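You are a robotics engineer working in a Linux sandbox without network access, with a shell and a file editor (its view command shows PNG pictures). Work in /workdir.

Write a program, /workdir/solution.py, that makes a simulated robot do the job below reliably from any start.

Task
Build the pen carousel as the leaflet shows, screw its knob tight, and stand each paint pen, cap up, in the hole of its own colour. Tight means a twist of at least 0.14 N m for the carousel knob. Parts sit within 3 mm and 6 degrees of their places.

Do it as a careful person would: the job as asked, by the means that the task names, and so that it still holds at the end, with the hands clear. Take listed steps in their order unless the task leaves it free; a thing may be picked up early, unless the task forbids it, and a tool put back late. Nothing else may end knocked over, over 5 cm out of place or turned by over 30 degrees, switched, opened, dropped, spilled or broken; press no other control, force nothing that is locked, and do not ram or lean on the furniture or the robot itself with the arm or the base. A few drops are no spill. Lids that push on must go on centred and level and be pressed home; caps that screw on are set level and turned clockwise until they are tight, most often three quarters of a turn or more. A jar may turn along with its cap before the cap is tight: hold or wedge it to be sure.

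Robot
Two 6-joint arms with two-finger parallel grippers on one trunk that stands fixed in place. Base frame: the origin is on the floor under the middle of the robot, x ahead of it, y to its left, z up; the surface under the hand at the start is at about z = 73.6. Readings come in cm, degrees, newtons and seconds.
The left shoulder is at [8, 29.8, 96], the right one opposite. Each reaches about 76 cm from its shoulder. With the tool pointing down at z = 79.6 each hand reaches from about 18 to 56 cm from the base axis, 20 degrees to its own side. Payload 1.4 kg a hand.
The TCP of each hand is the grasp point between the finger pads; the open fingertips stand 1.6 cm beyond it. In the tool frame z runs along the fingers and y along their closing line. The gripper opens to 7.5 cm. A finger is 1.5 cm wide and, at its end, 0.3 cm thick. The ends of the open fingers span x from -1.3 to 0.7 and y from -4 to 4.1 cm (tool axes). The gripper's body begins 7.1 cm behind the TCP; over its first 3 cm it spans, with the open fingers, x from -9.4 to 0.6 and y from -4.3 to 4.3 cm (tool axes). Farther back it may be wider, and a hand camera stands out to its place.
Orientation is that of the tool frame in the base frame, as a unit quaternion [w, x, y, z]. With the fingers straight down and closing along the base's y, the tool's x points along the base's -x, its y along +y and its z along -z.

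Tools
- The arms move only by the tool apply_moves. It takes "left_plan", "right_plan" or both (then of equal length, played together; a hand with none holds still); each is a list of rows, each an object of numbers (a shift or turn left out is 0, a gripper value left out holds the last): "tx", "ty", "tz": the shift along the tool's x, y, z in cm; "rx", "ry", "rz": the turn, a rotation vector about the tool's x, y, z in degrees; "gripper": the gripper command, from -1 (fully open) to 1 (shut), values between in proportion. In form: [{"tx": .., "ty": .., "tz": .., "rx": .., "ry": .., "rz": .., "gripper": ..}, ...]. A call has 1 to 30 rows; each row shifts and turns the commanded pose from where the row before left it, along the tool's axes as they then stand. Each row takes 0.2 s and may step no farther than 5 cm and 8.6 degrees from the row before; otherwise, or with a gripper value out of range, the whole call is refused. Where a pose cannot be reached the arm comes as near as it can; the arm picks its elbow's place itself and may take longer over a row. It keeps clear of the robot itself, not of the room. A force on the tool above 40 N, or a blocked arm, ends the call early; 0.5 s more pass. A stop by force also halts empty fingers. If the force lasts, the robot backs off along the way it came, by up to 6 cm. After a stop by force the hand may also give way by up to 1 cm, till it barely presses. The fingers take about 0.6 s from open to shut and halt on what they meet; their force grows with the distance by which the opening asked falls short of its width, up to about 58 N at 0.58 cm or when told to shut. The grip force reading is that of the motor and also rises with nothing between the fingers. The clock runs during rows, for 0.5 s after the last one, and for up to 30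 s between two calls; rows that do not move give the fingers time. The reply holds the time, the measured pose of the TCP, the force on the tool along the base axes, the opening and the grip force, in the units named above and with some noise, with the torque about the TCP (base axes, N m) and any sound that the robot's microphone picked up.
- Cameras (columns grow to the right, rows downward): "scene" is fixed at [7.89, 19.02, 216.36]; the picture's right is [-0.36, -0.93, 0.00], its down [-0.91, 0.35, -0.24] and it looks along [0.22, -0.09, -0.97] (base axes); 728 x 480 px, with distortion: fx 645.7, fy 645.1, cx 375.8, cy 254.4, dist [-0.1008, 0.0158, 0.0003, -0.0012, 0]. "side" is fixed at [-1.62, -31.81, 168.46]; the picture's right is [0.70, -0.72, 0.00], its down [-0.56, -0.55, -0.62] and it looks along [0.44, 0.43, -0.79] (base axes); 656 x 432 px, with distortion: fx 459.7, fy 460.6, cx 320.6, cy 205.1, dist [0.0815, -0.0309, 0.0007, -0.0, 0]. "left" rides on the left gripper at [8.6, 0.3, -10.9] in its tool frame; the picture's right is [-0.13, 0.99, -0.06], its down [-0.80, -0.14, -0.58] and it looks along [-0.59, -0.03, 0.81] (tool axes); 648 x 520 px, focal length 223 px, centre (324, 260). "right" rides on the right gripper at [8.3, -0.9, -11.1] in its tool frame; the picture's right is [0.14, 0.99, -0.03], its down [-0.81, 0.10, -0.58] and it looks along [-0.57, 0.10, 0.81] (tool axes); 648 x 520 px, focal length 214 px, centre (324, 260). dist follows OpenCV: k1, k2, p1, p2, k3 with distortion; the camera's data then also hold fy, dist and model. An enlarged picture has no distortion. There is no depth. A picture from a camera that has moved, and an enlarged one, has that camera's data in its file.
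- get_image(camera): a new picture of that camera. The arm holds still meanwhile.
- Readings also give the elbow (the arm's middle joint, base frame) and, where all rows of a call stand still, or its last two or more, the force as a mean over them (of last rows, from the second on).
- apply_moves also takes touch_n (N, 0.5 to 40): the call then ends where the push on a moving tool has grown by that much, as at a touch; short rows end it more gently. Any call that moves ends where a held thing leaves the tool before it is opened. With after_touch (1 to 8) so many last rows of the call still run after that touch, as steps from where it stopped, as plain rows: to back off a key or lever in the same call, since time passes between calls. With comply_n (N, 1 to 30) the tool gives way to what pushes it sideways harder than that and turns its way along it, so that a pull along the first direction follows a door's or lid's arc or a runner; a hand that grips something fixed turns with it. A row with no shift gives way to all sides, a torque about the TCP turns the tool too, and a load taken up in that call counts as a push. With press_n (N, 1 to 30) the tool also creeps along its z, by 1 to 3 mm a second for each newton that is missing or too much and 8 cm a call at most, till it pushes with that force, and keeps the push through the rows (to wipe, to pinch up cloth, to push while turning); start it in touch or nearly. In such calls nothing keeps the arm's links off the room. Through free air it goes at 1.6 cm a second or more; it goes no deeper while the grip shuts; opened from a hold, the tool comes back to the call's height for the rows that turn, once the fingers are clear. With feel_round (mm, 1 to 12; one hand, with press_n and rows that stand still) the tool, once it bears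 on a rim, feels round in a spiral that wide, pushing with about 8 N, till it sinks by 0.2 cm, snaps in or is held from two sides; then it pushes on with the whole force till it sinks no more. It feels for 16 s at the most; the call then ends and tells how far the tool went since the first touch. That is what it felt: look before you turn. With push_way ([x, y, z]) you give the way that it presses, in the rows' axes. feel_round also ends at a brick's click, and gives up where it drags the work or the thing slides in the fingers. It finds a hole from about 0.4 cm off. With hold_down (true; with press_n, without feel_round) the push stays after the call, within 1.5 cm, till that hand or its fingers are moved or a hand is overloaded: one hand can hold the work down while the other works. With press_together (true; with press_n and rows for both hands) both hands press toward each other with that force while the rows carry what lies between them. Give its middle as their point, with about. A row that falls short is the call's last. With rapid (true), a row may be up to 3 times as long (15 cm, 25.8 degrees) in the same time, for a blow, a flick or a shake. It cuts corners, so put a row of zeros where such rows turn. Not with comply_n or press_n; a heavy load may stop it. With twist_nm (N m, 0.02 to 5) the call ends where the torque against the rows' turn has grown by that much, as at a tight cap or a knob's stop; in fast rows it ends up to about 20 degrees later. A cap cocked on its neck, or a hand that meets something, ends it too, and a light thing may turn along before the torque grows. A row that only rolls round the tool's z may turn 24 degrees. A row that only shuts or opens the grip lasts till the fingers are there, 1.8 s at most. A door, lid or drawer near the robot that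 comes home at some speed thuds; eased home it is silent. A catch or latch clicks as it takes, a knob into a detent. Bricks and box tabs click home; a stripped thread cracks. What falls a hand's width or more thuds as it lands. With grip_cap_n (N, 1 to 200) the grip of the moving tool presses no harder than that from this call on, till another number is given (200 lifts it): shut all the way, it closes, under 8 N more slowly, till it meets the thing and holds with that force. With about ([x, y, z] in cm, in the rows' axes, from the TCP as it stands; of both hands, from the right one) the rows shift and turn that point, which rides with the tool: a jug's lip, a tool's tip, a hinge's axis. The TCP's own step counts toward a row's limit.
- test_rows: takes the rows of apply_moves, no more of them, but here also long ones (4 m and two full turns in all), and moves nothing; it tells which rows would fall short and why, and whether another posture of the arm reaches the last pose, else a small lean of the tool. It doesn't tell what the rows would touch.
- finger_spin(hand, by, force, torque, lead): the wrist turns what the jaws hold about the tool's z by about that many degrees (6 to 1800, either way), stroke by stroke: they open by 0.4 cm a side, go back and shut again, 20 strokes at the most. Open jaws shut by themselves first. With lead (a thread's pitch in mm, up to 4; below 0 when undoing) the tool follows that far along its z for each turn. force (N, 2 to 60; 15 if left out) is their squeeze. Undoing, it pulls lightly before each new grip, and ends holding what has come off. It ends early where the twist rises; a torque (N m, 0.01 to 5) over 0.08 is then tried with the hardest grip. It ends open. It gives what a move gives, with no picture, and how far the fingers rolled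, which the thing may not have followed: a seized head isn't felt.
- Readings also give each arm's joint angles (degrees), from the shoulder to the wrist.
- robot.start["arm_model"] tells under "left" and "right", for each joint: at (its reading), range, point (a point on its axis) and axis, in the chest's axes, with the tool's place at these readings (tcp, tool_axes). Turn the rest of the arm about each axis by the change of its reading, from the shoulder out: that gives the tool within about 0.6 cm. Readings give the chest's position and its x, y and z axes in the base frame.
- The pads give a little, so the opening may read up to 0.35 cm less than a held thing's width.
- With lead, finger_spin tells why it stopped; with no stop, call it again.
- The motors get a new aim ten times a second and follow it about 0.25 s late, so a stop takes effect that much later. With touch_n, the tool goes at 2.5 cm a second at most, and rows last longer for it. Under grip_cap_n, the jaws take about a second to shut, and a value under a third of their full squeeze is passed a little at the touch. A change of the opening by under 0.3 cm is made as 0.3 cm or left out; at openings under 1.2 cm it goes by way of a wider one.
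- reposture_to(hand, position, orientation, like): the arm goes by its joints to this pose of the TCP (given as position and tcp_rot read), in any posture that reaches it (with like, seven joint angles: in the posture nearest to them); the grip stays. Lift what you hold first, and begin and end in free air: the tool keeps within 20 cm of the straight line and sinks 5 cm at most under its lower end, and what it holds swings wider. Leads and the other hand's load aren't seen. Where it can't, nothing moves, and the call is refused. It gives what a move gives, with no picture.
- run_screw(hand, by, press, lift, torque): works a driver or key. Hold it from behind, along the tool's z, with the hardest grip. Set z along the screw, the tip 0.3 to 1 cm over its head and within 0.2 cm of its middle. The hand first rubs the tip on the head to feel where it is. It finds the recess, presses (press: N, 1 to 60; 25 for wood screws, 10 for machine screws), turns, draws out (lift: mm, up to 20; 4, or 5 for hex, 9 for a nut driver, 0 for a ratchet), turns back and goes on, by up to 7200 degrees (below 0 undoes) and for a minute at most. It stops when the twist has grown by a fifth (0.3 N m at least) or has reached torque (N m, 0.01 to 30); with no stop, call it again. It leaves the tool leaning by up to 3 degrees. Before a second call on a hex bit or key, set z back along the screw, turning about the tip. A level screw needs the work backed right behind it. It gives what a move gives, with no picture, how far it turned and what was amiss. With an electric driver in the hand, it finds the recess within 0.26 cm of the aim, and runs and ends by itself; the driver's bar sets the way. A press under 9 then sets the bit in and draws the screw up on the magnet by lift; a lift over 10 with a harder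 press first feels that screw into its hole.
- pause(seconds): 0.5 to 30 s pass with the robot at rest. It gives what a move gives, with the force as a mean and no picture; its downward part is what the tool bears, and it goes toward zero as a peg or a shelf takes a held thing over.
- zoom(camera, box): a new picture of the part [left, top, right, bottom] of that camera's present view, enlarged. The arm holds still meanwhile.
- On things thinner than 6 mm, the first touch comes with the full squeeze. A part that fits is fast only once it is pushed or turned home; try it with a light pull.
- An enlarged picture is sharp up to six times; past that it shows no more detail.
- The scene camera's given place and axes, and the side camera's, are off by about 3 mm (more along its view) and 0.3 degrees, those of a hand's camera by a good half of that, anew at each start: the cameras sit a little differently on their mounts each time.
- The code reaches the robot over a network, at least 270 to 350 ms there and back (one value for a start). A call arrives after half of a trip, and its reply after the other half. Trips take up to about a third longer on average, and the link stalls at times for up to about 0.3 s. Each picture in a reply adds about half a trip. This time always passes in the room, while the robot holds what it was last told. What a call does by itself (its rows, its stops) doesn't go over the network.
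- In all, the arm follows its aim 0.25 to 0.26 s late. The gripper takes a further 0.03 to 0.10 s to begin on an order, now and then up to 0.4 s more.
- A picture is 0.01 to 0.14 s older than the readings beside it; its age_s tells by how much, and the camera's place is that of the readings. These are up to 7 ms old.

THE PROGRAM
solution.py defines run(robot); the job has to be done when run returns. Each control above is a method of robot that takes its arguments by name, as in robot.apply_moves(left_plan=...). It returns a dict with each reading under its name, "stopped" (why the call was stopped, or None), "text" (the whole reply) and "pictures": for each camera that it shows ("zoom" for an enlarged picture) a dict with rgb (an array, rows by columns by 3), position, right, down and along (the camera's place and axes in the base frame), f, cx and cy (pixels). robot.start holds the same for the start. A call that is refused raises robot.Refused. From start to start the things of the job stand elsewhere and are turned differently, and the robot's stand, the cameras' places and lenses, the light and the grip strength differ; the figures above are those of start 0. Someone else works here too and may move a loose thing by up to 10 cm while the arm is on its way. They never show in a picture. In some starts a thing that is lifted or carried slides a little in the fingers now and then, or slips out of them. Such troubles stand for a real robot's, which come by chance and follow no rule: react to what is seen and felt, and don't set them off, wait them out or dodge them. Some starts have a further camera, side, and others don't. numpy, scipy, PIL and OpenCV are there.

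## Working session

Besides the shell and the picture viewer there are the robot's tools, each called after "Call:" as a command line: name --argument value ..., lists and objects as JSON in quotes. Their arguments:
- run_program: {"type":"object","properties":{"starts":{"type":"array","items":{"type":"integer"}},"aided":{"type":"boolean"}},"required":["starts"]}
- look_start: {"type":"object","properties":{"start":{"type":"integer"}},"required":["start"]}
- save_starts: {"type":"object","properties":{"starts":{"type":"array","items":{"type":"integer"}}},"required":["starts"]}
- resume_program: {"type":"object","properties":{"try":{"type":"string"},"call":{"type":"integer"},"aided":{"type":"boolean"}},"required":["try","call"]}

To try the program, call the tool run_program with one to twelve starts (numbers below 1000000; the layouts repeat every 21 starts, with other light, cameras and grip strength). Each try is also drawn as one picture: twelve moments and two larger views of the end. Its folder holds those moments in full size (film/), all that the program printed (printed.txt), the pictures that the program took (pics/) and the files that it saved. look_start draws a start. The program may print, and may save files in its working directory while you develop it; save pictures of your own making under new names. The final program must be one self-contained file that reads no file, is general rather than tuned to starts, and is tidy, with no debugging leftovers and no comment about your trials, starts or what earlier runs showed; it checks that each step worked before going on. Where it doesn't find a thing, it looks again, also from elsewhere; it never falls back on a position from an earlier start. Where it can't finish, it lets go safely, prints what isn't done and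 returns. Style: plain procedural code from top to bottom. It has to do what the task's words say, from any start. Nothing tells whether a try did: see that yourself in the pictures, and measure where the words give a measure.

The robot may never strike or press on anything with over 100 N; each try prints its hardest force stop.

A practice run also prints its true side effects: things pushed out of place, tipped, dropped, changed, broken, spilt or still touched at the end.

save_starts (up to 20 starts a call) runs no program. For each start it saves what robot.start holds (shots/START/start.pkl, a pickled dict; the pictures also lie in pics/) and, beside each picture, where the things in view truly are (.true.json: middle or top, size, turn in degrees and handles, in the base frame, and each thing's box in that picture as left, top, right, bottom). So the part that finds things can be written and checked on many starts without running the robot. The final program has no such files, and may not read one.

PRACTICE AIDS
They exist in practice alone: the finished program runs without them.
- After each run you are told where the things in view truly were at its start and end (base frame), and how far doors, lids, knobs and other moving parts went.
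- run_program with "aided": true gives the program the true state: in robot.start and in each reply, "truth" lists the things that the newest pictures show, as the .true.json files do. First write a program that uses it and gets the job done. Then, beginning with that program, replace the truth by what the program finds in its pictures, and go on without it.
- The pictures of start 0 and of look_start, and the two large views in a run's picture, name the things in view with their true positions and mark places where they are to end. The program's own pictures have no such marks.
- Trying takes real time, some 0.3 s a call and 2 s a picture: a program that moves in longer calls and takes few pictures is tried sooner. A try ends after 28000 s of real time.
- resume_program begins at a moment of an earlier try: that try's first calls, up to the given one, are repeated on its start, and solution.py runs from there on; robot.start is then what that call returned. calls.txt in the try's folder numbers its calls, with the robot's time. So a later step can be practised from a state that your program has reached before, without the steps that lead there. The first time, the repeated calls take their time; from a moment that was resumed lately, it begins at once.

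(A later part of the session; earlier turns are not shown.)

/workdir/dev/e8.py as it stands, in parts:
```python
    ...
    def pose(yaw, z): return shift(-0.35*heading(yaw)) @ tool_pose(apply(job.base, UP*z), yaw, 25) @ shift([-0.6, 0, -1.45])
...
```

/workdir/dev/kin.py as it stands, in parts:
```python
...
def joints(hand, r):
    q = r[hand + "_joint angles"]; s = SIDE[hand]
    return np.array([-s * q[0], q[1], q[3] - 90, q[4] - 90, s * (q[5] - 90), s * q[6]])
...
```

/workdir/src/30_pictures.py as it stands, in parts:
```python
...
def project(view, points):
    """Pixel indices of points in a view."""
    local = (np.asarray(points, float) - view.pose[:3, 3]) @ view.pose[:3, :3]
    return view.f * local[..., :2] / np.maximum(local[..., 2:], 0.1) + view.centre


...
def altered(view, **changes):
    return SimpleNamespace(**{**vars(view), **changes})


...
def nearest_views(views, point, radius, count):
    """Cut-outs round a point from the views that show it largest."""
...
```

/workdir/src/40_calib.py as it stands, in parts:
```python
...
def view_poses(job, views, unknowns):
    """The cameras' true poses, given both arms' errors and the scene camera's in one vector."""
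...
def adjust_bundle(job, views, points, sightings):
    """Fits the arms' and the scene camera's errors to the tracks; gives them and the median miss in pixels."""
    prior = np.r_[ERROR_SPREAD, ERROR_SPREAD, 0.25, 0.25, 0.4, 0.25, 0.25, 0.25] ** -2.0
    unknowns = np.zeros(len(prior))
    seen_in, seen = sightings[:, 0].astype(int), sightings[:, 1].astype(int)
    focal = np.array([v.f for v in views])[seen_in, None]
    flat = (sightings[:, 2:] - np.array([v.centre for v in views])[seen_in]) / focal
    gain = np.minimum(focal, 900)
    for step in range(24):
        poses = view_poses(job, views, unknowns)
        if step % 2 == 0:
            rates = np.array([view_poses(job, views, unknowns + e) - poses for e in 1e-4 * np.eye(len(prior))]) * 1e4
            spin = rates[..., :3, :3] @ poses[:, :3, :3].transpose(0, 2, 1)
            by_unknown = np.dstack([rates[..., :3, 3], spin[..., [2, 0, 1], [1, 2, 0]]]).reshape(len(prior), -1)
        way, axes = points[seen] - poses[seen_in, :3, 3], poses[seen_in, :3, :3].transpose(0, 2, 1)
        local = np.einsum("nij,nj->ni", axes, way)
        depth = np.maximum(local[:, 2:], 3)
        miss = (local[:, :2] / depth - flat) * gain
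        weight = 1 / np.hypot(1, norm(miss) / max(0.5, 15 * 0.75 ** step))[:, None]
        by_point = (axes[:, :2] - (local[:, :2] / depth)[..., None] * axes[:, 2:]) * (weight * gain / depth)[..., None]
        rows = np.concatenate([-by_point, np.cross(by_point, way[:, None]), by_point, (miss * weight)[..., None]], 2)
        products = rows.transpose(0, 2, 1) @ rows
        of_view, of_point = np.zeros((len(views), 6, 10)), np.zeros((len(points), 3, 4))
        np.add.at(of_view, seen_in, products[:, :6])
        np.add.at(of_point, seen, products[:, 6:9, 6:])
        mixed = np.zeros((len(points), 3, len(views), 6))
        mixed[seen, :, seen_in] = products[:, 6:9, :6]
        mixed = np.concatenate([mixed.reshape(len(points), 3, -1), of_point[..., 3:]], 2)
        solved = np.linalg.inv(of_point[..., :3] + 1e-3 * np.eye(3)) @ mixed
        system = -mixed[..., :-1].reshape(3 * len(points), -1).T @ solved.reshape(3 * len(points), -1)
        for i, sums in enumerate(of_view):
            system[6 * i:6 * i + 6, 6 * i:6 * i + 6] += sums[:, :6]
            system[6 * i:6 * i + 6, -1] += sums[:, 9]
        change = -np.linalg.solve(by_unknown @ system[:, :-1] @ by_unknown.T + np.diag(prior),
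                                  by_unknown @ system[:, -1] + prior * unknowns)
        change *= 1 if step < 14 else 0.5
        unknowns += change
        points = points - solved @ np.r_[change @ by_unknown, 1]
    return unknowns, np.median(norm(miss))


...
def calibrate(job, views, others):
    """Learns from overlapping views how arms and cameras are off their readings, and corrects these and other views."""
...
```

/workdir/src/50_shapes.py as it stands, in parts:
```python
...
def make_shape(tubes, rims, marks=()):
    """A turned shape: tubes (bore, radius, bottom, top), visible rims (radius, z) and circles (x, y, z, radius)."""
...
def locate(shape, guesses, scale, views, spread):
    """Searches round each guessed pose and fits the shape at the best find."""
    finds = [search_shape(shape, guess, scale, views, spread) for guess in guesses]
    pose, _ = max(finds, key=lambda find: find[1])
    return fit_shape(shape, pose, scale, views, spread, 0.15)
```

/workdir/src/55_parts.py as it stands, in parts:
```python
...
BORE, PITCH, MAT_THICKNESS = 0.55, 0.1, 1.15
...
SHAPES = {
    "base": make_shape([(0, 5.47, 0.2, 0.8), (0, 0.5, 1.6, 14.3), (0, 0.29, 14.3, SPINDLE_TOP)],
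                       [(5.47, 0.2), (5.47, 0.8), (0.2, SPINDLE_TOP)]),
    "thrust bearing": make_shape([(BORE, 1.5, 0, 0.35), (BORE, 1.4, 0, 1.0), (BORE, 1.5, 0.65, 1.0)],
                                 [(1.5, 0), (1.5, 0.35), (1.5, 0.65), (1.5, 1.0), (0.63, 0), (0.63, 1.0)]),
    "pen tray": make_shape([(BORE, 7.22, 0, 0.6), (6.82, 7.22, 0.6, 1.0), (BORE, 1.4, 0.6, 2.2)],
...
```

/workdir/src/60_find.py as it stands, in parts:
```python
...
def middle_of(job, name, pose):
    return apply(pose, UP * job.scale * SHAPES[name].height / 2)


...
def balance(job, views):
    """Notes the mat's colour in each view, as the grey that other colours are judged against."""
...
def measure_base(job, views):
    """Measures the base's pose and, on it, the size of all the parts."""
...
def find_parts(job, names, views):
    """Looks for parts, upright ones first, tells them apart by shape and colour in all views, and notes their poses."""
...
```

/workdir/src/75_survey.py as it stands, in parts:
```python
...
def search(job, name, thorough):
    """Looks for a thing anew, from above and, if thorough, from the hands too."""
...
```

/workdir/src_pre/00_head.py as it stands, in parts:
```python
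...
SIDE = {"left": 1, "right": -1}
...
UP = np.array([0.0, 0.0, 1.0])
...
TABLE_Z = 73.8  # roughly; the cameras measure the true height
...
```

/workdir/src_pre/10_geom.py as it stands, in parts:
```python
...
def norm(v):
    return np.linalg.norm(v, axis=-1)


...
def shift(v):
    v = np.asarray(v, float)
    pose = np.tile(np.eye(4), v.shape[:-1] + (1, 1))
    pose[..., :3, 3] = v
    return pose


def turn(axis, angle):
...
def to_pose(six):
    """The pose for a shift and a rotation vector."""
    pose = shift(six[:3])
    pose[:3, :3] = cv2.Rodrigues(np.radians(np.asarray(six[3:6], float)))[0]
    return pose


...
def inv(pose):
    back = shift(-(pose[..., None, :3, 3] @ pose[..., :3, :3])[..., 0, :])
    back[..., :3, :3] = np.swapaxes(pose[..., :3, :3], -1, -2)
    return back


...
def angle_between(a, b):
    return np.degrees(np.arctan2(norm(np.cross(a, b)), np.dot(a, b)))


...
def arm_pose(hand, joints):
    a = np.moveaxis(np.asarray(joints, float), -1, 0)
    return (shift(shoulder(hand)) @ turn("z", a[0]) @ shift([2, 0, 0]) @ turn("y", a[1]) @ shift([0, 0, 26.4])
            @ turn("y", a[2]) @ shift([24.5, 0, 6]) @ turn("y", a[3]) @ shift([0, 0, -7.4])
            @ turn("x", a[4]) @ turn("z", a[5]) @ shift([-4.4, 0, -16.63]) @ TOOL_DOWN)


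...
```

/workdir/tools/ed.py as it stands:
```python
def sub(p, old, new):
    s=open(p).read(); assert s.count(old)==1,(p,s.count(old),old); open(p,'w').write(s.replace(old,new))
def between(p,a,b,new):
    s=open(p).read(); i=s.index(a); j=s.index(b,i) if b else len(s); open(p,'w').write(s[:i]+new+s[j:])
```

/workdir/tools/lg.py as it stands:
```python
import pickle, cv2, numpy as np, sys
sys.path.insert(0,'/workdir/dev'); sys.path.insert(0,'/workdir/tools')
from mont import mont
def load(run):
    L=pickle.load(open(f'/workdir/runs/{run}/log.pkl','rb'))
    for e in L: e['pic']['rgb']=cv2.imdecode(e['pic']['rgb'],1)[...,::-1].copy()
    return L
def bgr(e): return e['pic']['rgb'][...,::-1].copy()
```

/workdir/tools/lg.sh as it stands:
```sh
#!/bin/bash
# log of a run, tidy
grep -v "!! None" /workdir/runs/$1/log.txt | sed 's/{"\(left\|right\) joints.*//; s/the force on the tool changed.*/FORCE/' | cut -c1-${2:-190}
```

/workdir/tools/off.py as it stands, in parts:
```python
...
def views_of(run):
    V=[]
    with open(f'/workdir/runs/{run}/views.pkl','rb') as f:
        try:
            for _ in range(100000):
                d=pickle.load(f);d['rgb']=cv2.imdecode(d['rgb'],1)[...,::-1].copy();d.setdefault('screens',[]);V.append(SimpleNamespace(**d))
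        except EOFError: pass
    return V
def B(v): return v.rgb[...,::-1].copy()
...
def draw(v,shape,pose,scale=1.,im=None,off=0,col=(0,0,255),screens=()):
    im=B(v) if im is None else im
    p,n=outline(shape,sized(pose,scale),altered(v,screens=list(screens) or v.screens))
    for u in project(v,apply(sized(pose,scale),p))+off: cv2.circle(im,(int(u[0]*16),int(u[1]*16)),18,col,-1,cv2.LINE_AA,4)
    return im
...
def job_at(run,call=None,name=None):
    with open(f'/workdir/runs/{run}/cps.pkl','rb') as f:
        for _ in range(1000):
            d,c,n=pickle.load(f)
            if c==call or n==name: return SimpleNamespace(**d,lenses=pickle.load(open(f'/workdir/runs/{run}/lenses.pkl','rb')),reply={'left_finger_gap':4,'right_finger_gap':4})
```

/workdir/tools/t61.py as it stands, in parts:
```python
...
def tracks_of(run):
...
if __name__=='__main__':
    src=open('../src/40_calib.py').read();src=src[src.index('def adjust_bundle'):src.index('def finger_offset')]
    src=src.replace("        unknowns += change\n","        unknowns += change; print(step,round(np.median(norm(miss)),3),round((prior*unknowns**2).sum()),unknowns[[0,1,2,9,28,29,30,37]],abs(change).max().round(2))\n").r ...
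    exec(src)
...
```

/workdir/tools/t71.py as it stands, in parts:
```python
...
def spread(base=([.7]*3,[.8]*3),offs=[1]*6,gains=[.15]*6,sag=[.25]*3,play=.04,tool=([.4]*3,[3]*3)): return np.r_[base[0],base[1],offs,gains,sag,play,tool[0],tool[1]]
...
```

```bash
cd /workdir/tools; export OPENBLAS_NUM_THREADS=1; python3 - <<'E'
from ed import *
p='../src/40_calib.py'
sub(p,'''    """Fits the arms' and the scene camera's errors to the tracks; gives them and the median miss in pixels."""
''','''    """Fits the arms' and the scene camera's errors to the tracks; gives them and the median miss in pixels.

    Views from a stretched arm depend on the errors far from linearly, so they join once the others agree.
    """
''')
sub(p,"""    gain = np.minimum(focal, 900)
""","""    gain = np.minimum(focal, 900)
    stretched = np.array([v.camera in SIDE and v.joints[2] < -30 for v in views])[seen_in]
""")
sub(p,"""        weight = 1 / np.hypot(1, norm(miss) / max(0.5, 15 * 0.75 ** step))[:, None]
""","""        weight = np.where(stretched, 0.5 * (step > 11) / np.hypot(1, norm(miss) / 2),
                          1 / np.hypot(1, norm(miss) / max(0.5, 15 * 0.7 ** step)))[:, None]
""")
sub(p,"step < 14 else","step < 12 else")
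E
cat > t63.py <<'E'
from t61 import *
from scipy.optimize import least_squares
src=open('../'+__import__('os').environ.get('SRC','src')+'/40_calib.py').read();src=src[src.index('def adjust_bundle'):src.index('def finger_offset')].replace("return unknowns,","return points, abs(change).max(), unknowns,");exec(src)
for run in sys.argv[1:]:
    job,views,P,S=tracks_of(run)
    st=np.array([v.camera in SIDE and v.joints[2]<-30 for v in views])
    t=time.process_time();Q,ch,u,m=adjust_bundle(job,views,P,S);t=time.process_time()-t;poses=view_poses(job,views,u);offs=[]
    for i,v in enumerate(views):
        s=S[(S[:,0]==i)]
        if len(s)<25 or v.camera=='scene': offs.append(0);continue
        T=poses[i]@inv(job.mount[v.camera])
        f=lambda x:(project(altered(v,pose=T@to_pose(x)@job.mount[v.camera]),Q[s[:,1].astype(int)])-s[:,2:]).ravel()
        offs.append(norm(least_squares(f,np.zeros(6),loss='soft_l1',f_scale=.5).x[:3]))
    offs=np.array(offs)
    print(run,round(m,3),'last',round(ch,3),'L',u[[0,1,2,9]],'R',u[[28,29,30,37]],'S',u[56:59],'off st',offs[st].max(initial=0).round(2),'other',offs[~st].max().round(2),round(t,1),flush=True)
E
R=($(ls ../runs | grep '^027')); python3 t63.py ${R[@]:0:5} & python3 t63.py ${R[@]:5} > /tmp/b.txt; wait; cat /tmp/b.txt; echo; SRC=src_pre python3 t63.py ${R[@]}
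```

```text
027_start100 0.318 last 0.002 L [-0.36  0.07 -0.31  1.75] R [ 0.1   0.24  0.   -0.15] S [-0.1  -0.   -0.19] off st 0.08 other 0.2 1.0
027_start102 0.311 last 0.002 L [ 0.3   0.04  0.3  -3.97] R [ 0.09 -0.2  -0.02 -0.32] S [ 0.06  0.04 -0.21] off st 0.07 other 0.14 1.0
027_start118 0.293 last 0.002 L [ 0.09 -0.27 -0.02 -0.22] R [-0.02 -0.06  0.08 -1.29] S [-0.07 -0.03  0.1 ] off st 0.18 other 0.12 1.0
027_start85 0.295 last 0.002 L [-0.11  0.31  0.16 -0.23] R [-0.11  0.21  0.21  1.06] S [-0.04  0.07  0.2 ] off st 0.09 other 0.09 1.0
027_start86 0.342 last 0.003 L [-0.06 -1.21  0.34 -1.29] R [-0.26 -0.49  0.08  2.2 ] S [ 0.11 -0.18  0.12] off st 0.11 other 0.13 0.9
027_start88 0.331 last 0.004 L [-0.14 -0.07 -0.33  5.43] R [-0.06  0.14 -0.03 -1.33] S [-0.18  0.02 -0.02] off st 0.06 other 0.1 0.9
027_start91 0.309 last 0.003 L [-0.24 -0.1  -0.1   4.47] R [-0.07  0.39 -0.04 -1.03] S [-0.09 -0.06 -0.29] off st 0.08 other 0.19 0.9
027_start94 0.321 last 0.042 L [ 0.07 -0.38  0.27 -6.07] R [-0.02 -0.22 -0.41  3.78] S [-0.12  0.08 -0.06] off st 0.07 other 0.18 1.0
027_start95 0.279 last 0.003 L [ 0.04  0.13 -0.06  0.96] R [ 0.01 -0.06  0.09 -2.49] S [0.03 0.01 0.29] off st 0.04 other 0.12 1.0
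027_start96 0.287 last 0.002 L [-0.17  0.06  0.26 -2.56] R [ 0.    0.3   0.22 -1.02] S [ 0.17  0.04 -0.01] off st 0.17 other 0.24 1.0

027_start100 0.29 last 0.001 L [-0.34  0.08 -0.32  1.75] R [ 0.09  0.24  0.02 -0.24] S [-0.11 -0.   -0.15] off st 0.1 other 0.2 0.9
027_start102 0.289 last 0.001 L [ 0.3   0.02  0.34 -4.03] R [ 0.06 -0.24 -0.03 -0.32] S [ 0.08  0.05 -0.23] off st 0.05 other 0.12 0.9
027_start118 0.28 last 0.001 L [ 0.11 -0.29 -0.01 -0.25] R [ 0.   -0.09  0.05 -1.26] S [-0.07 -0.04  0.1 ] off st 0.03 other 0.12 1.0
027_start85 0.281 last 0.001 L [-0.12  0.51  0.17 -0.24] R [-0.14  0.43  0.21  1.04] S [-0.01  0.13  0.18] off st 0.06 other 0.09 1.0
027_start86 0.312 last 0.014 L [-0.06 -1.06  0.35 -1.28] R [-0.27 -0.36  0.07  2.2 ] S [ 0.04 -0.19  0.13] off st 0.11 other 0.15 0.9
027_start88 0.304 last 0.005 L [ 0.   -0.26  0.41  5.09] R [-0.18  0.03  0.27 -1.21] S [-0.09 -0.06  0.16] off st 0.15 other 0.1 0.9
027_start91 0.28 last 0.0 L [-0.26 -0.16 -0.11  4.48] R [-0.01  0.35  0.02 -1.14] S [-0.07 -0.06 -0.3 ] off st 0.11 other 0.2 0.9
027_start94 0.369 last 0.086 L [ 2.99 -1.07  2.9  -8.43] R [-0.32 -0.39 -0.12  4.6 ] S [ 0.12 -0.48  0.93] off st 0.41 other 0.3 0.9
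027_start95 0.264 last 0.0 L [ 0.07  0.   -0.1   0.96] R [ 0.02 -0.23 -0.07 -2.26] S [0.09 0.   0.28] off st 0.02 other 0.12 1.0
027_start96 0.267 last 0.001 L [-0.17  0.05  0.34 -2.61] R [ 0.02  0.32  0.28 -1.03] S [ 0.18  0.03 -0.03] off st 0.09 other 0.24 0.9
```

```bash
cd /workdir/tools; export OPENBLAS_NUM_THREADS=1; cat > t64.py <<'E'
import pickle,glob,numpy as np,re
np.set_printoptions(precision=1,suppress=True)
n=0
for d in sorted(glob.glob('/workdir/runs/0*/views.pkl')):
    r=d.split('/')[-2];first={};rep=set()
    try: L=open(d.replace('views.pkl','log.txt')).read()
    except: L=''
    grip={}
    cur=None
    for l in L.split('\n'):
        m=re.search(r'BRING (.*) \w+_sites',l) or re.search(r'BRING (.*)$',l)
        if m: cur=m[1]
        m=re.match(r'\[(\d+) v\d+\]   (grip|GRIP)',l)
        if m and cur: grip.setdefault(cur,int(m[1]))
    n+=bool(grip)
    with open(d,'rb') as f:
        try:
            for _ in range(1000):
                v=pickle.load(f)
                for k,t in (v.get('truth') or {}).items():
                    c=np.array(t['centre']);first.setdefault(k,c)
                    if k not in rep and np.linalg.norm((c-first[k])[:2])>0.5 and abs(c[2]-first[k][2])<1.5 and t['at']<grip.get(k,1e9): rep.add(k);print(r,k,first[k],c,'at',t['at'],'gripped',grip.get(k))
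        except EOFError: pass
print(n)
E
python3 t64.py; cd ..; tools/lg.sh 027_start96 200 | awk '/BRING knob/{f=1} /twist/{exit} f' | cut -c1-170; grep -l 'UNSEEN knob' runs/*/log.txt
```

```text
[235 v76] BRING knob home_sites
[235 v76]  plan ('left', -90, 0.7, 3.0, None, array([ 31.77, -10.28,  76.83]))
[242 v78]   sighted knob l [0.53 0.54] moved [ 0.11 -0.07  0.08] [ 0.14 -3.98 -1.18] 
[249 v79]   grip [0.61 0.6  0.61 0.61] [12.5 12.7 12.2 12.5] moved [-0.17 -0.    0.12] [ 0.42 -0.26  0.23] gap 2.81 
[252 v79]   lowered 1 [-0.14 -0.02 -0.05]
[255 v80]   sighted knob l [0.61] moved [-0.3  -0.01  0.06] [0.24 0.24 0.63] 
[255 v80]  plan ('right', 65, 0.2, 1.3, 'base', array([48.33,  3.7 , 89.84]))
[262 v82]   UNSEEN knob r [0.03] moved [-0.82  0.04  0.67] [ 9.9  -2.86  3.55] 
[262 v82]   NO PICK gap 4.52
[274 v92]  SEARCH knob False False
[346 v134]  SEARCH knob True (array([39.78, -4.65, 76.68]), array([ 0.6, -0.8,  0. ]), '')
[346 v134]  plan ('right', 75, 1.3, 1.6, 'base', array([48.33,  3.7 , 89.84]))
[351 v136]   sighted knob r [0.51 0.51] moved [ 0.12 -0.    0.  ] [-0.08  0.86 -2.75] 
[359 v137]   grip [0.53 0.55 0.56 0.56] [ 9.9 10.  10.8 10.3] moved [-0.15 -0.03 -0.04] [ 0.78  0.2  -0.2 ] gap 2.74 
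[361 v138]   grip [0.53 0.54 0.54 0.53] [19.  18.9 18.5 17.9] moved [0.01 0.01 0.01] [ 0.46 -0.08  0.17] gap 2.74 
[364 v138]   lowered 1 [-0.1   0.03  0.13]
[370 v139]   sighted knob r [0.51] moved [-0.05  0.13 -0.35] [ 0.13 -1.    0.  ] 
[370 v139] done knob tries 5 cpu 120.97 wall 1046.94 MB 259
[456 v139]   !! stopped in row 10 (left hand): the torque grew by the amount asked; the commanded pose is now the measured one {'stopped in row 10 (left hand)': 'the torq
runs/023_start65/log.txt
runs/023_start80/log.txt
runs/027_start86/log.txt
runs/027_start96/log.txtTraceback (most recent call last):
  File "/workdir/tools/t64.py", line 22, in <module>
    if k not in rep and np.linalg.norm((c-first[k])[:2])>0.5 and abs(c[2]-first[k][2])<1.5 and t['at']<grip.get(k,1e9): rep.add(k);print(r,k,first[k],c,'at',t['at'],'gripped',grip.get(k))
                                                                                               ~^^^^^^
KeyError: 'at'
```

```bash
cd /workdir/tools; export OPENBLAS_NUM_THREADS=1; sed -i "s/t\['at'\]/t.get('at',1e10)/g" t64.py; python3 t64.py; cd ..; for r in 023_start65 023_start80; do tools/lg.sh $r 200 | awk '/BRING knob/{f=1} /twist/{exit} f' | grep -v 'grip\|lowered' | cut -c1-150; done
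```

```text
020_start42 green pen [ 40.  -22.2  81.9] [44.  -9.8 81.5] at 451 gripped None
021_start51 long spacer [ 32.3 -25.5  76.7] [ 38.2 -20.   76.7] at 104 gripped None
021_start51 nib dish [27.5  3.  75.6] [33.5  1.7 76.2] at 135 gripped None
021_start51 pen tray [53.8 18.  76.5] [53.2 18.1 76.5] at 215 gripped None
021_start51 colour wheel [ 55.7 -14.7  76.8] [ 55.1 -14.7  76.8] at 228 gripped None
021_start51 pink pen [54.7 33.5 82.9] [46.4 10.9 82.5] at 267 gripped None
021_start52 short spacer [ 29.6 -10.5  76. ] [43.6  6.9 76. ] at 88 gripped None
021_start52 nib dish [27.   6.6 76. ] [40.8 13.  76.7] at 138 gripped None
021_start52 pen tray [46.5 -4.6 76.3] [46.5  5.1 77.4] at 214 gripped None
021_start52 colour wheel [53.1 27.3 76.6] [50.5 20.7 77.2] at 224 gripped None
021_start52 long spacer [37.2 24.7 76.5] [36.5 25.1 76.5] at 244 gripped None
021_start55 pink pen [57.3 34.5 81.2] [58.6 28.9 80.8] at 483 gripped None
021_start55 brown pen [ 46.2 -26.1  81.2] [53.8 -6.9 80.8] at 534 gripped None
021_start56 thrust bearing [37.8  7.1 75.6] [37.4  6.7 75.6] at 84 gripped None
021_start56 short spacer [ 33.6 -28.8  75.9] [ 35.3 -27.   75.9] at 94 gripped None
021_start56 long spacer [39.3 14.3 76.4] [45.1 12.3 76.1] at 104 gripped None
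021_start56 pen tray [53.1 17.8 76.2] [53.3  8.6 77. ] at 213 gripped None
021_start56 colour wheel [ 51.2 -16.5  76.5] [ 50.7 -14.   76.5] at 223 gripped None
021_start56 brass collar [37.4 -2.1 75.6] [36.4 -1.9 75.6] at 246 gripped None
021_start58 short spacer [29.4 28.5 75.2] [29.  23.1 75.2] at 121 gripped 144
021_start58 brass collar [34.1 38.  74.8] [30.8 41.2 74.8] at 212 gripped None
021_start58 teal pen [54.6  1.8 82. ] [56.4  1.  82.9] at 500 gripped None
021_start59 pen tray [53.  16.5 75.5] [52.4 15.9 75.5] at 126 gripped 154
021_start59 long spacer [41.8 11.7 75.7] [44.1  8.6 75.4] at 236 gripped None
021_start59 nib dish [ 31.3 -11.2  75.2] [36.4 -7.2 75.2] at 246 gripped None
021_start59 brass collar [34.4 -4.2 74.9] [33.3 -4.4 74.9] at 262 gripped None
021_start61 nib dish [29.  18.7 76.8] [37.4 16.3 76.8] at 183 gripped None
021_start61 teal pen [42.2 42.1 83. ] [45.1 38.4 82.6] at 609 gripped None
021_start61 red pen [ 51.4 -16.6  83. ] [ 53.4 -15.4  84.1] at 656 gripped None
023_start70 long spacer [33.4 27.7 77.4] [30.5 35.1 77.4] at 80 gripped 293
024_start67 pen tray [54.7 25.5 75.3] [54.1 25.7 75.3] at 110 gripped 131
024_start68 short spacer [ 36.  -43.   74.6] [ 28.4 -43.7  74.6] at 127 gripped 151
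40
[514 v139] BRING knob home_sites
[514 v139]  plan ('left', 5, 0.3, 3.0, 'base', array([40.28, 26.37, 90.25]))
[518 v141]   UNSEEN knob l [0.44 0.03] moved [-0.13 -0.02 -0.03] [ 0.02  1.29 -0.  ] 
[518 v141]   NO PICK gap 5.1
[529 v151]  SEARCH knob False (array([21.01, 40.95, 74.4 ]), array([ 0.01, -0.01,  1.  ]), '')
[529 v151]  plan ('left', 10, 0.7, 3.0, 'base', array([40.28, 26.37, 90.25]))
[533 v153]   UNSEEN knob l [0.35 0.26] moved [-0.03  0.09 -0.12] [ 0.03 -1.07  0.01] 
[533 v153]   NO PICK gap 5.1
[599 v191]  SEARCH knob True (array([21.03, 40.94, 74.47]), array([-0., -0.,  1.]), '')
[599 v191]  plan ('left', -30, 0.0, 1.1, 'base', array([40.28, 26.37, 90.25]))
[603 v193]   sighted knob l [0.45 0.38] moved [-0.22 -0.12  0.08] [0.33 1.62 0.  ] 
[610 v194]   GRIP [0.46 0.46 0.48 0.46] [8.6 8.4 9.8 8.7] moved [-0.12  0.07  0.13] [1.13 3.51 0.51] gap 3.07 
[622 v196]   sighted knob l [0.39] moved [ 0.2   0.23 -0.01] [3.12 0.59 0.01] 
[622 v196] done knob tries 5 cpu 84.95 wall 1691.39 MB 243
[700 v196]   !! stopped in row 18 (left hand): the torque grew by the amount asked; the commanded pose is now the measured one {'stopped in row 18 (le
[235 v72] BRING knob home_sites
[235 v72]  plan ('right', 35, 0.0, 3.0, 'base', array([48.11,  0.92, 89.02]))
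[241 v74]   UNSEEN knob r [0.59 0.05] moved [0.04 0.03 0.05] [-0.01 -0.21 -0.  ] 
[241 v74]   NO PICK gap 4.77
[252 v84]  SEARCH knob False (array([ 35.95, -34.47,  74.74]), array([-0.01,  0.01,  1.  ]), '')
[252 v84]  plan ('right', 25, 0.0, 3.0, 'base', array([48.11,  0.92, 89.02]))
[256 v86]   sighted knob r [0.55 0.56] moved [ 0.18  0.02 -0.17] [ 0.51  0.28 -0.  ] 
[274 v89]   UNSEEN knob r [0.14] moved [0.17 0.18 0.36] [-0.85 -1.59  0.01] 
[276 v90]   UNSEEN knob r [0.18] moved [0.11 0.16 0.28] [ 1.32 -1.   -0.  ] 
[289 v100]  SEARCH knob False False
[353 v138]  SEARCH knob True (array([48.15,  0.93, 88.78]), array([-0.02,  0.01,  1.  ]), '')
[353 v138] done knob tries 5 cpu 103.48 wall 976.69 MB 274
[432 v138]   !! stopped in row 14 (left hand): the torque grew by the amount asked; the commanded pose is now the measured one {'stopped in row 14 (le
```

```bash
cd /workdir/tools; export OPENBLAS_NUM_THREADS=1; cat > t65.py <<'E'
from off import *
import off
def survey_views(run):
    V=views_of(run);job=job_at(run,name='survey');n=max(i for i,v in enumerate(V[:46]) if v.camera=='right' and v.f<1.001*job.lenses['right']['f'])+1
    views=[v for v in V[1:n] if v.camera=='scene' or v.f<1.001*job.lenses[v.camera]['f']]+[V[0]]
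    for v in views:
        if v.camera in SIDE: v.pose=arm_pose(v.camera,v.joints)@job.mount[v.camera]
    z=job.mat_z;job.mat_z=TABLE_Z+MAT_THICKNESS;calibrate(job,views[:-1],views[-1:]);job.mat_z=z;measure_base(job,views[:-1]);balance(job,views)
    return job,views,V
if __name__=='__main__':
  _w=weigh_poses
  def wp(job,name,g,views,spread):
    F=_w(job,name,g,views,spread)
    for f in F:
        if f.merit>.3: print('   ',spread[3],middle_of(job,name,f.pose),'tilt',round(angle_between(f.pose[:3,2],UP)),'merit',round(f.merit,2),'sil',round(f.silhouette,2),'found',f.found,round(f.length))
    return F
  off.weigh_poses=wp
  for run in sys.argv[1:]:
    job,views,V=survey_views(run);print(run);p=job.poses.pop('nib dish');find_parts(job,['nib dish'],views)
    if '102' in run:
        near=nearest_views(views,middle_of(job,'nib dish',p),3,6)+V[67:70]
        cv2.imwrite('/workdir/v/a.png',np.vstack([np.hstack([cv2.resize(B(v),(330,280),interpolation=cv2.INTER_CUBIC) for v in near[k:k+3]]) for k in (0,3,6)]))
E
python3 t65.py 027_start102 & python3 t65.py 024_start81 024_start72 > /tmp/b.txt; wait; cat /tmp/b.txt
```

```text
027_start102
    0.3 [29.6   1.63 74.53] tilt 1 merit 0.56 sil 0.5 found [0.77 0.77 0.57 0.55 0.37 0.46] 180
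    0.3 [29.59  1.63 74.6 ] tilt 1 merit 0.56 sil 0.51 found [0.76 0.77 0.57 0.55 0.38 0.47] 178
    6 [29.7   1.63 75.01] tilt 19 merit 0.68 sil 0.58 found [0.79 0.79 0.62 0.79 0.69 0.65] 213
    6 [29.7   1.63 75.01] tilt 18 merit 0.68 sil 0.59 found [0.8  0.79 0.63 0.79 0.7  0.64] 215
    6 [29.45  1.66 75.76] tilt 164 merit 0.67 sil 0.6 found [0.87 0.87 0.77 0.67 0.57 0.57] 167
    6 [29.42  1.74 75.98] tilt 167 merit 0.67 sil 0.6 found [0.85 0.86 0.78 0.67 0.57 0.63] 173
    6 [29.7   1.64 75.01] tilt 19 merit 0.67 sil 0.59 found [0.79 0.79 0.62 0.79 0.69 0.65] 212
    6 [29.58  1.63 75.09] tilt 11 merit 0.62 sil 0.59 found [0.77 0.76 0.63 0.63 0.54 0.6 ] 196
    6 [29.24  1.59 75.13] tilt 12 merit 0.43 sil 0.43 found [0.51 0.53 0.54 0.47 0.33 0.46] 154
    6 [29.19  1.71 75.19] tilt 13 merit 0.41 sil 0.42 found [0.5  0.52 0.55 0.47 0.31 0.45] 150
    6 [29.21  1.4  74.8 ] tilt 10 merit 0.38 sil 0.31 found [0.38 0.37 0.46 0.42 0.34 0.5 ] 135
    6 [29.05  1.99 74.94] tilt 22 merit 0.34 sil 0.31 found [0.38 0.4  0.48 0.44 0.24 0.33] 121
    6 [28.93  1.63 75.54] tilt 151 merit 0.39 sil 0.24 found [0.48 0.48 0.47 0.45 0.37 0.35] 104
    6 [29.13  1.79 75.43] tilt 163 merit 0.36 sil 0.29 found [0.42 0.41 0.42 0.45 0.27 0.38] 101
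    6 [29.7   1.63 75.02] tilt 19 merit 0.63 sil 0.58 found [0.79 0.79 0.62 0.79 0.67 0.66] 207
    6 [29.54  1.76 76.26] tilt 170 merit 0.54 sil 0.57 found [0.7  0.69 0.65 0.53 0.49 0.59] 137
    6 [29.5   1.69 76.27] tilt 177 merit 0.53 sil 0.56 found [0.73 0.74 0.65 0.54 0.43 0.52] 134
    6 [29.53  1.78 76.3 ] tilt 168 merit 0.54 sil 0.57 found [0.69 0.69 0.64 0.51 0.48 0.61] 136
    6 [29.67  1.52 75.02] tilt 19 merit 0.56 sil 0.59 found [0.76 0.77 0.6  0.64 0.51 0.59] 192
    6 [29.71  1.67 74.96] tilt 18 merit 0.58 sil 0.56 found [0.76 0.77 0.63 0.76 0.65 0.59] 204
    6 [29.86  1.65 74.99] tilt 177 merit 0.47 sil 0.42 found [0.76 0.75 0.48 0.49 0.3  0.29] 115
    6 [29.79  1.7  74.86] tilt 171 merit 0.45 sil 0.43 found [0.79 0.78 0.51 0.39 0.23 0.25] 109
    6 [29.9   1.72 75.47] tilt 158 merit 0.44 sil 0.45 found [0.57 0.57 0.52 0.46 0.3  0.42] 109
024_start81
    0.3 [29.71  1.7  74.85] tilt 1 merit 0.55 sil 0.45 found [0.73 0.74 0.63 0.54 0.38 0.46] 183
    0.3 [29.71  1.71 74.87] tilt 1 merit 0.55 sil 0.45 found [0.74 0.75 0.63 0.54 0.37 0.45] 184
    6 [29.79  1.67 75.38] tilt 19 merit 0.72 sil 0.55 found [0.81 0.81 0.72 0.75 0.8  0.71] 221
    6 [29.74  1.66 75.41] tilt 16 merit 0.68 sil 0.56 found [0.8  0.8  0.73 0.72 0.67 0.66] 215
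    6 [29.54  1.69 76.12] tilt 162 merit 0.69 sil 0.55 found [0.84 0.85 0.82 0.72 0.65 0.57] 163
    6 [29.79  1.67 75.38] tilt 19 merit 0.7 sil 0.55 found [0.81 0.81 0.72 0.74 0.8  0.7 ] 221
    6 [29.54  1.69 76.07] tilt 164 merit 0.65 sil 0.53 found [0.9  0.89 0.68 0.7  0.48 0.48] 161
    6 [29.78  1.68 75.35] tilt 19 merit 0.69 sil 0.54 found [0.81 0.81 0.71 0.73 0.74 0.69] 220
    6 [29.06  1.64 75.54] tilt 28 merit 0.36 sil 0.35 found [0.4  0.41 0.48 0.35 0.35 0.33] 126
    6 [29.33  1.73 74.59] tilt 13 merit 0.39 sil 0.22 found [0.51 0.5  0.43 0.37 0.31 0.42] 143
    6 [29.12  1.87 75.35] tilt 19 merit 0.34 sil 0.28 found [0.45 0.45 0.4  0.38 0.26 0.27] 124
    6 [29.13  1.45 75.36] tilt 17 merit 0.36 sil 0.25 found [0.38 0.4  0.44 0.35 0.35 0.38] 128
    6 [29.12  1.64 76.09] tilt 161 merit 0.37 sil 0.22 found [0.37 0.37 0.45 0.44 0.38 0.41] 103
    6 [29.15  1.9  76.14] tilt 158 merit 0.4 sil 0.23 found [0.49 0.5  0.5  0.47 0.28 0.42] 107
024_start72
    0.3 [26.93  3.09 75.2 ] tilt 0 merit 0.57 sil 0.41 found [0.73 0.74 0.44 0.46 0.7  0.56] 182
    0.3 [26.93  3.09 75.17] tilt 1 merit 0.56 sil 0.4 found [0.73 0.75 0.43 0.44 0.7  0.57] 180
    6 [27.05  3.1  75.54] tilt 17 merit 0.7 sil 0.4 found [0.75 0.76 0.64 0.83 0.84 0.73] 206
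    6 [27.05  3.09 75.54] tilt 18 merit 0.69 sil 0.4 found [0.75 0.76 0.63 0.82 0.84 0.72] 204
    6 [26.85  3.14 76.19] tilt 171 merit 0.62 sil 0.41 found [0.84 0.85 0.49 0.55 0.71 0.59] 149
    6 [27.03  3.1  75.52] tilt 16 merit 0.67 sil 0.41 found [0.76 0.76 0.6  0.79 0.83 0.71] 204
    6 [26.84  3.15 76.26] tilt 171 merit 0.62 sil 0.41 found [0.84 0.85 0.49 0.54 0.76 0.57] 149
    6 [27.05  3.09 75.53] tilt 17 merit 0.68 sil 0.4 found [0.75 0.76 0.64 0.81 0.84 0.73] 204
    6 [26.62  3.15 76.09] tilt 156 merit 0.46 sil 0.4 found [0.57 0.59 0.48 0.41 0.4  0.49] 115
    6 [26.73  3.38 75.68] tilt 14 merit 0.44 sil 0.39 found [0.5  0.51 0.66 0.42 0.26 0.54] 150
    6 [26.82  3.05 75.82] tilt 4 merit 0.49 sil 0.45 found [0.66 0.69 0.7  0.54 0.29 0.56] 176
    6 [26.44  3.16 75.7 ] tilt 16 merit 0.38 sil 0.27 found [0.47 0.49 0.52 0.37 0.22 0.38] 130
    6 [26.53  3.45 76.23] tilt 162 merit 0.39 sil 0.3 found [0.4  0.38 0.51 0.34 0.34 0.65] 107
    6 [26.49  3.27 76.36] tilt 157 merit 0.37 sil 0.28 found [0.39 0.38 0.5  0.36 0.29 0.56] 101
```

View /workdir/v/a.png

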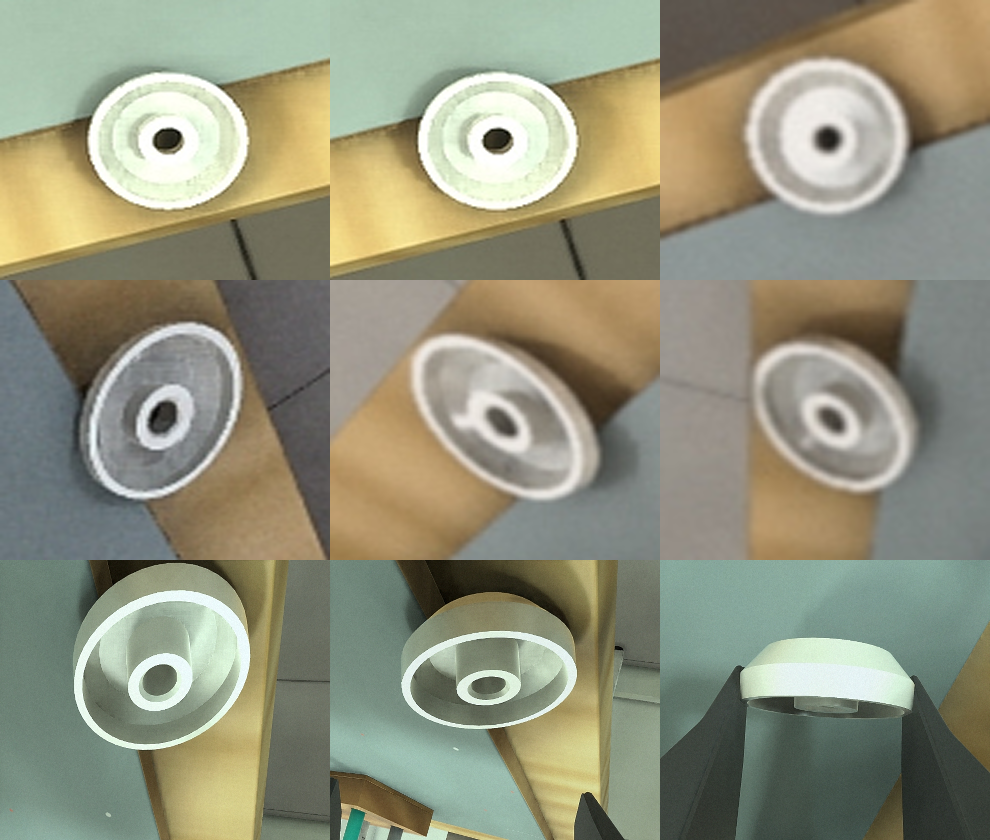

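```bash
cd /workdir/tools; export OPENBLAS_NUM_THREADS=1; python3 - <<'E'
from ed import *
import os
os.chdir('../src')
between('55_parts.py','    "nib dish": make_shape','    "brass collar": ring','''    "nib dish": make_shape([(BORE, 1.85, 0, 0.18), (BORE, 2.55, 0.62, 0.8), (BORE, 1.0, 0.7, 1.6), (2.42, 2.7, 0.75, 1.6)],
                           [(BORE + 0.1, 0), (1.85, 0), (2.7, 0.8), (2.7, 1.6), (2.42, 1.6), (1.0, 1.6), (BORE + 0.1, 1.6)]),
''')
E
cat > t66.py <<'E'
from off import *
V=views_of('027_start102');job=job_at('027_start102',name='nib dish');v=V[69];S=SHAPES['nib dish']
P=job.base.copy();P[:3,3]=[34.2,-13.9,80.3];G=[P@turn('z',a)@turn('y',90)@shift(-.8*UP) for a in range(0,360,20)]
f=locate(S,G,job.scale,[v],[.6,.6,.6,6,6,6,0]);print(f.found,f.pose[:3,3])
cv2.imwrite('/workdir/v/a.png',draw(v,S,f.pose,job.scale)[80:380])
E
python3 t65.py 027_start102 | awk '$0~/merit 0.[5-9]/||NF==1' & python3 t65.py 024_start81 024_start72 | awk '$0~/merit 0.[5-9]/||NF==1' > /tmp/b.txt; wait; cat /tmp/b.txt; python3 t66.py
```

```text
027_start102
    0.3 [29.61  1.63 74.48] tilt 1 merit 0.56 sil 0.51 found [0.77 0.77 0.58 0.55 0.38 0.47] 177
    0.3 [29.59  1.63 74.58] tilt 1 merit 0.57 sil 0.52 found [0.76 0.77 0.58 0.55 0.38 0.48] 179
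    6 [29.69  1.64 75.01] tilt 18 merit 0.68 sil 0.59 found [0.78 0.79 0.63 0.8  0.69 0.66] 216
    6 [29.69  1.64 75.02] tilt 19 merit 0.68 sil 0.58 found [0.78 0.79 0.64 0.8  0.68 0.65] 211
    6 [29.7   1.63 75.01] tilt 18 merit 0.68 sil 0.57 found [0.79 0.79 0.64 0.81 0.7  0.65] 213
    6 [29.58  1.63 75.09] tilt 11 merit 0.63 sil 0.59 found [0.77 0.77 0.64 0.64 0.55 0.61] 195
    6 [29.7   1.64 75.02] tilt 19 merit 0.68 sil 0.59 found [0.79 0.8  0.64 0.81 0.71 0.65] 214
    6 [29.48  1.67 75.6 ] tilt 163 merit 0.58 sil 0.56 found [0.7  0.7  0.6  0.67 0.56 0.49] 135
    6 [29.7   1.63 75.02] tilt 19 merit 0.64 sil 0.59 found [0.78 0.79 0.64 0.82 0.67 0.66] 206
    6 [29.7   1.67 74.96] tilt 18 merit 0.6 sil 0.56 found [0.77 0.78 0.64 0.77 0.64 0.61] 200
024_start81
    0.3 [29.7   1.7  74.89] tilt 1 merit 0.55 sil 0.46 found [0.74 0.74 0.63 0.54 0.38 0.46] 182
    0.3 [29.71  1.7  74.87] tilt 1 merit 0.55 sil 0.46 found [0.74 0.75 0.64 0.54 0.39 0.47] 183
    6 [29.79  1.67 75.38] tilt 19 merit 0.74 sil 0.55 found [0.81 0.8  0.73 0.76 0.81 0.71] 218
    6 [29.78  1.67 75.38] tilt 18 merit 0.71 sil 0.55 found [0.8  0.8  0.73 0.76 0.75 0.7 ] 219
    6 [29.7   1.66 75.45] tilt 15 merit 0.66 sil 0.56 found [0.79 0.79 0.74 0.72 0.66 0.66] 214
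    6 [29.79  1.67 75.38] tilt 19 merit 0.71 sil 0.55 found [0.81 0.81 0.73 0.76 0.81 0.71] 219
    6 [29.79  1.69 75.34] tilt 18 merit 0.69 sil 0.54 found [0.81 0.81 0.73 0.74 0.74 0.69] 219
    6 [29.67  1.72 75.42] tilt 13 merit 0.63 sil 0.55 found [0.8  0.79 0.73 0.68 0.55 0.6 ] 206
024_start72
    0.3 [26.94  3.1  75.2 ] tilt 1 merit 0.57 sil 0.41 found [0.74 0.75 0.46 0.47 0.73 0.56] 177
    0.3 [26.92  3.1  75.24] tilt 0 merit 0.57 sil 0.42 found [0.73 0.74 0.45 0.48 0.72 0.57] 181
    6 [27.05  3.1  75.54] tilt 18 merit 0.71 sil 0.4 found [0.75 0.76 0.65 0.85 0.85 0.74] 205
    6 [27.05  3.09 75.54] tilt 18 merit 0.7 sil 0.4 found [0.75 0.76 0.63 0.85 0.85 0.74] 204
    6 [27.05  3.09 75.53] tilt 17 merit 0.69 sil 0.4 found [0.76 0.76 0.63 0.84 0.85 0.74] 203
    6 [27.05  3.1  75.53] tilt 17 merit 0.69 sil 0.4 found [0.76 0.76 0.64 0.83 0.85 0.75] 204
    6 [27.    3.1  75.51] tilt 13 merit 0.65 sil 0.41 found [0.77 0.78 0.58 0.72 0.83 0.7 ] 200
    6 [26.99  3.12 75.56] tilt 13 merit 0.63 sil 0.4 found [0.75 0.75 0.58 0.69 0.81 0.69] 197
    6 [26.85  3.06 75.8 ] tilt 4 merit 0.51 sil 0.44 found [0.68 0.7  0.73 0.57 0.29 0.6 ] 179
    6 [26.85  3.09 75.75] tilt 3 merit 0.5 sil 0.45 found [0.69 0.7  0.72 0.56 0.27 0.62] 180
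[0.45] [ 35.41 -16.16  79.94]
```

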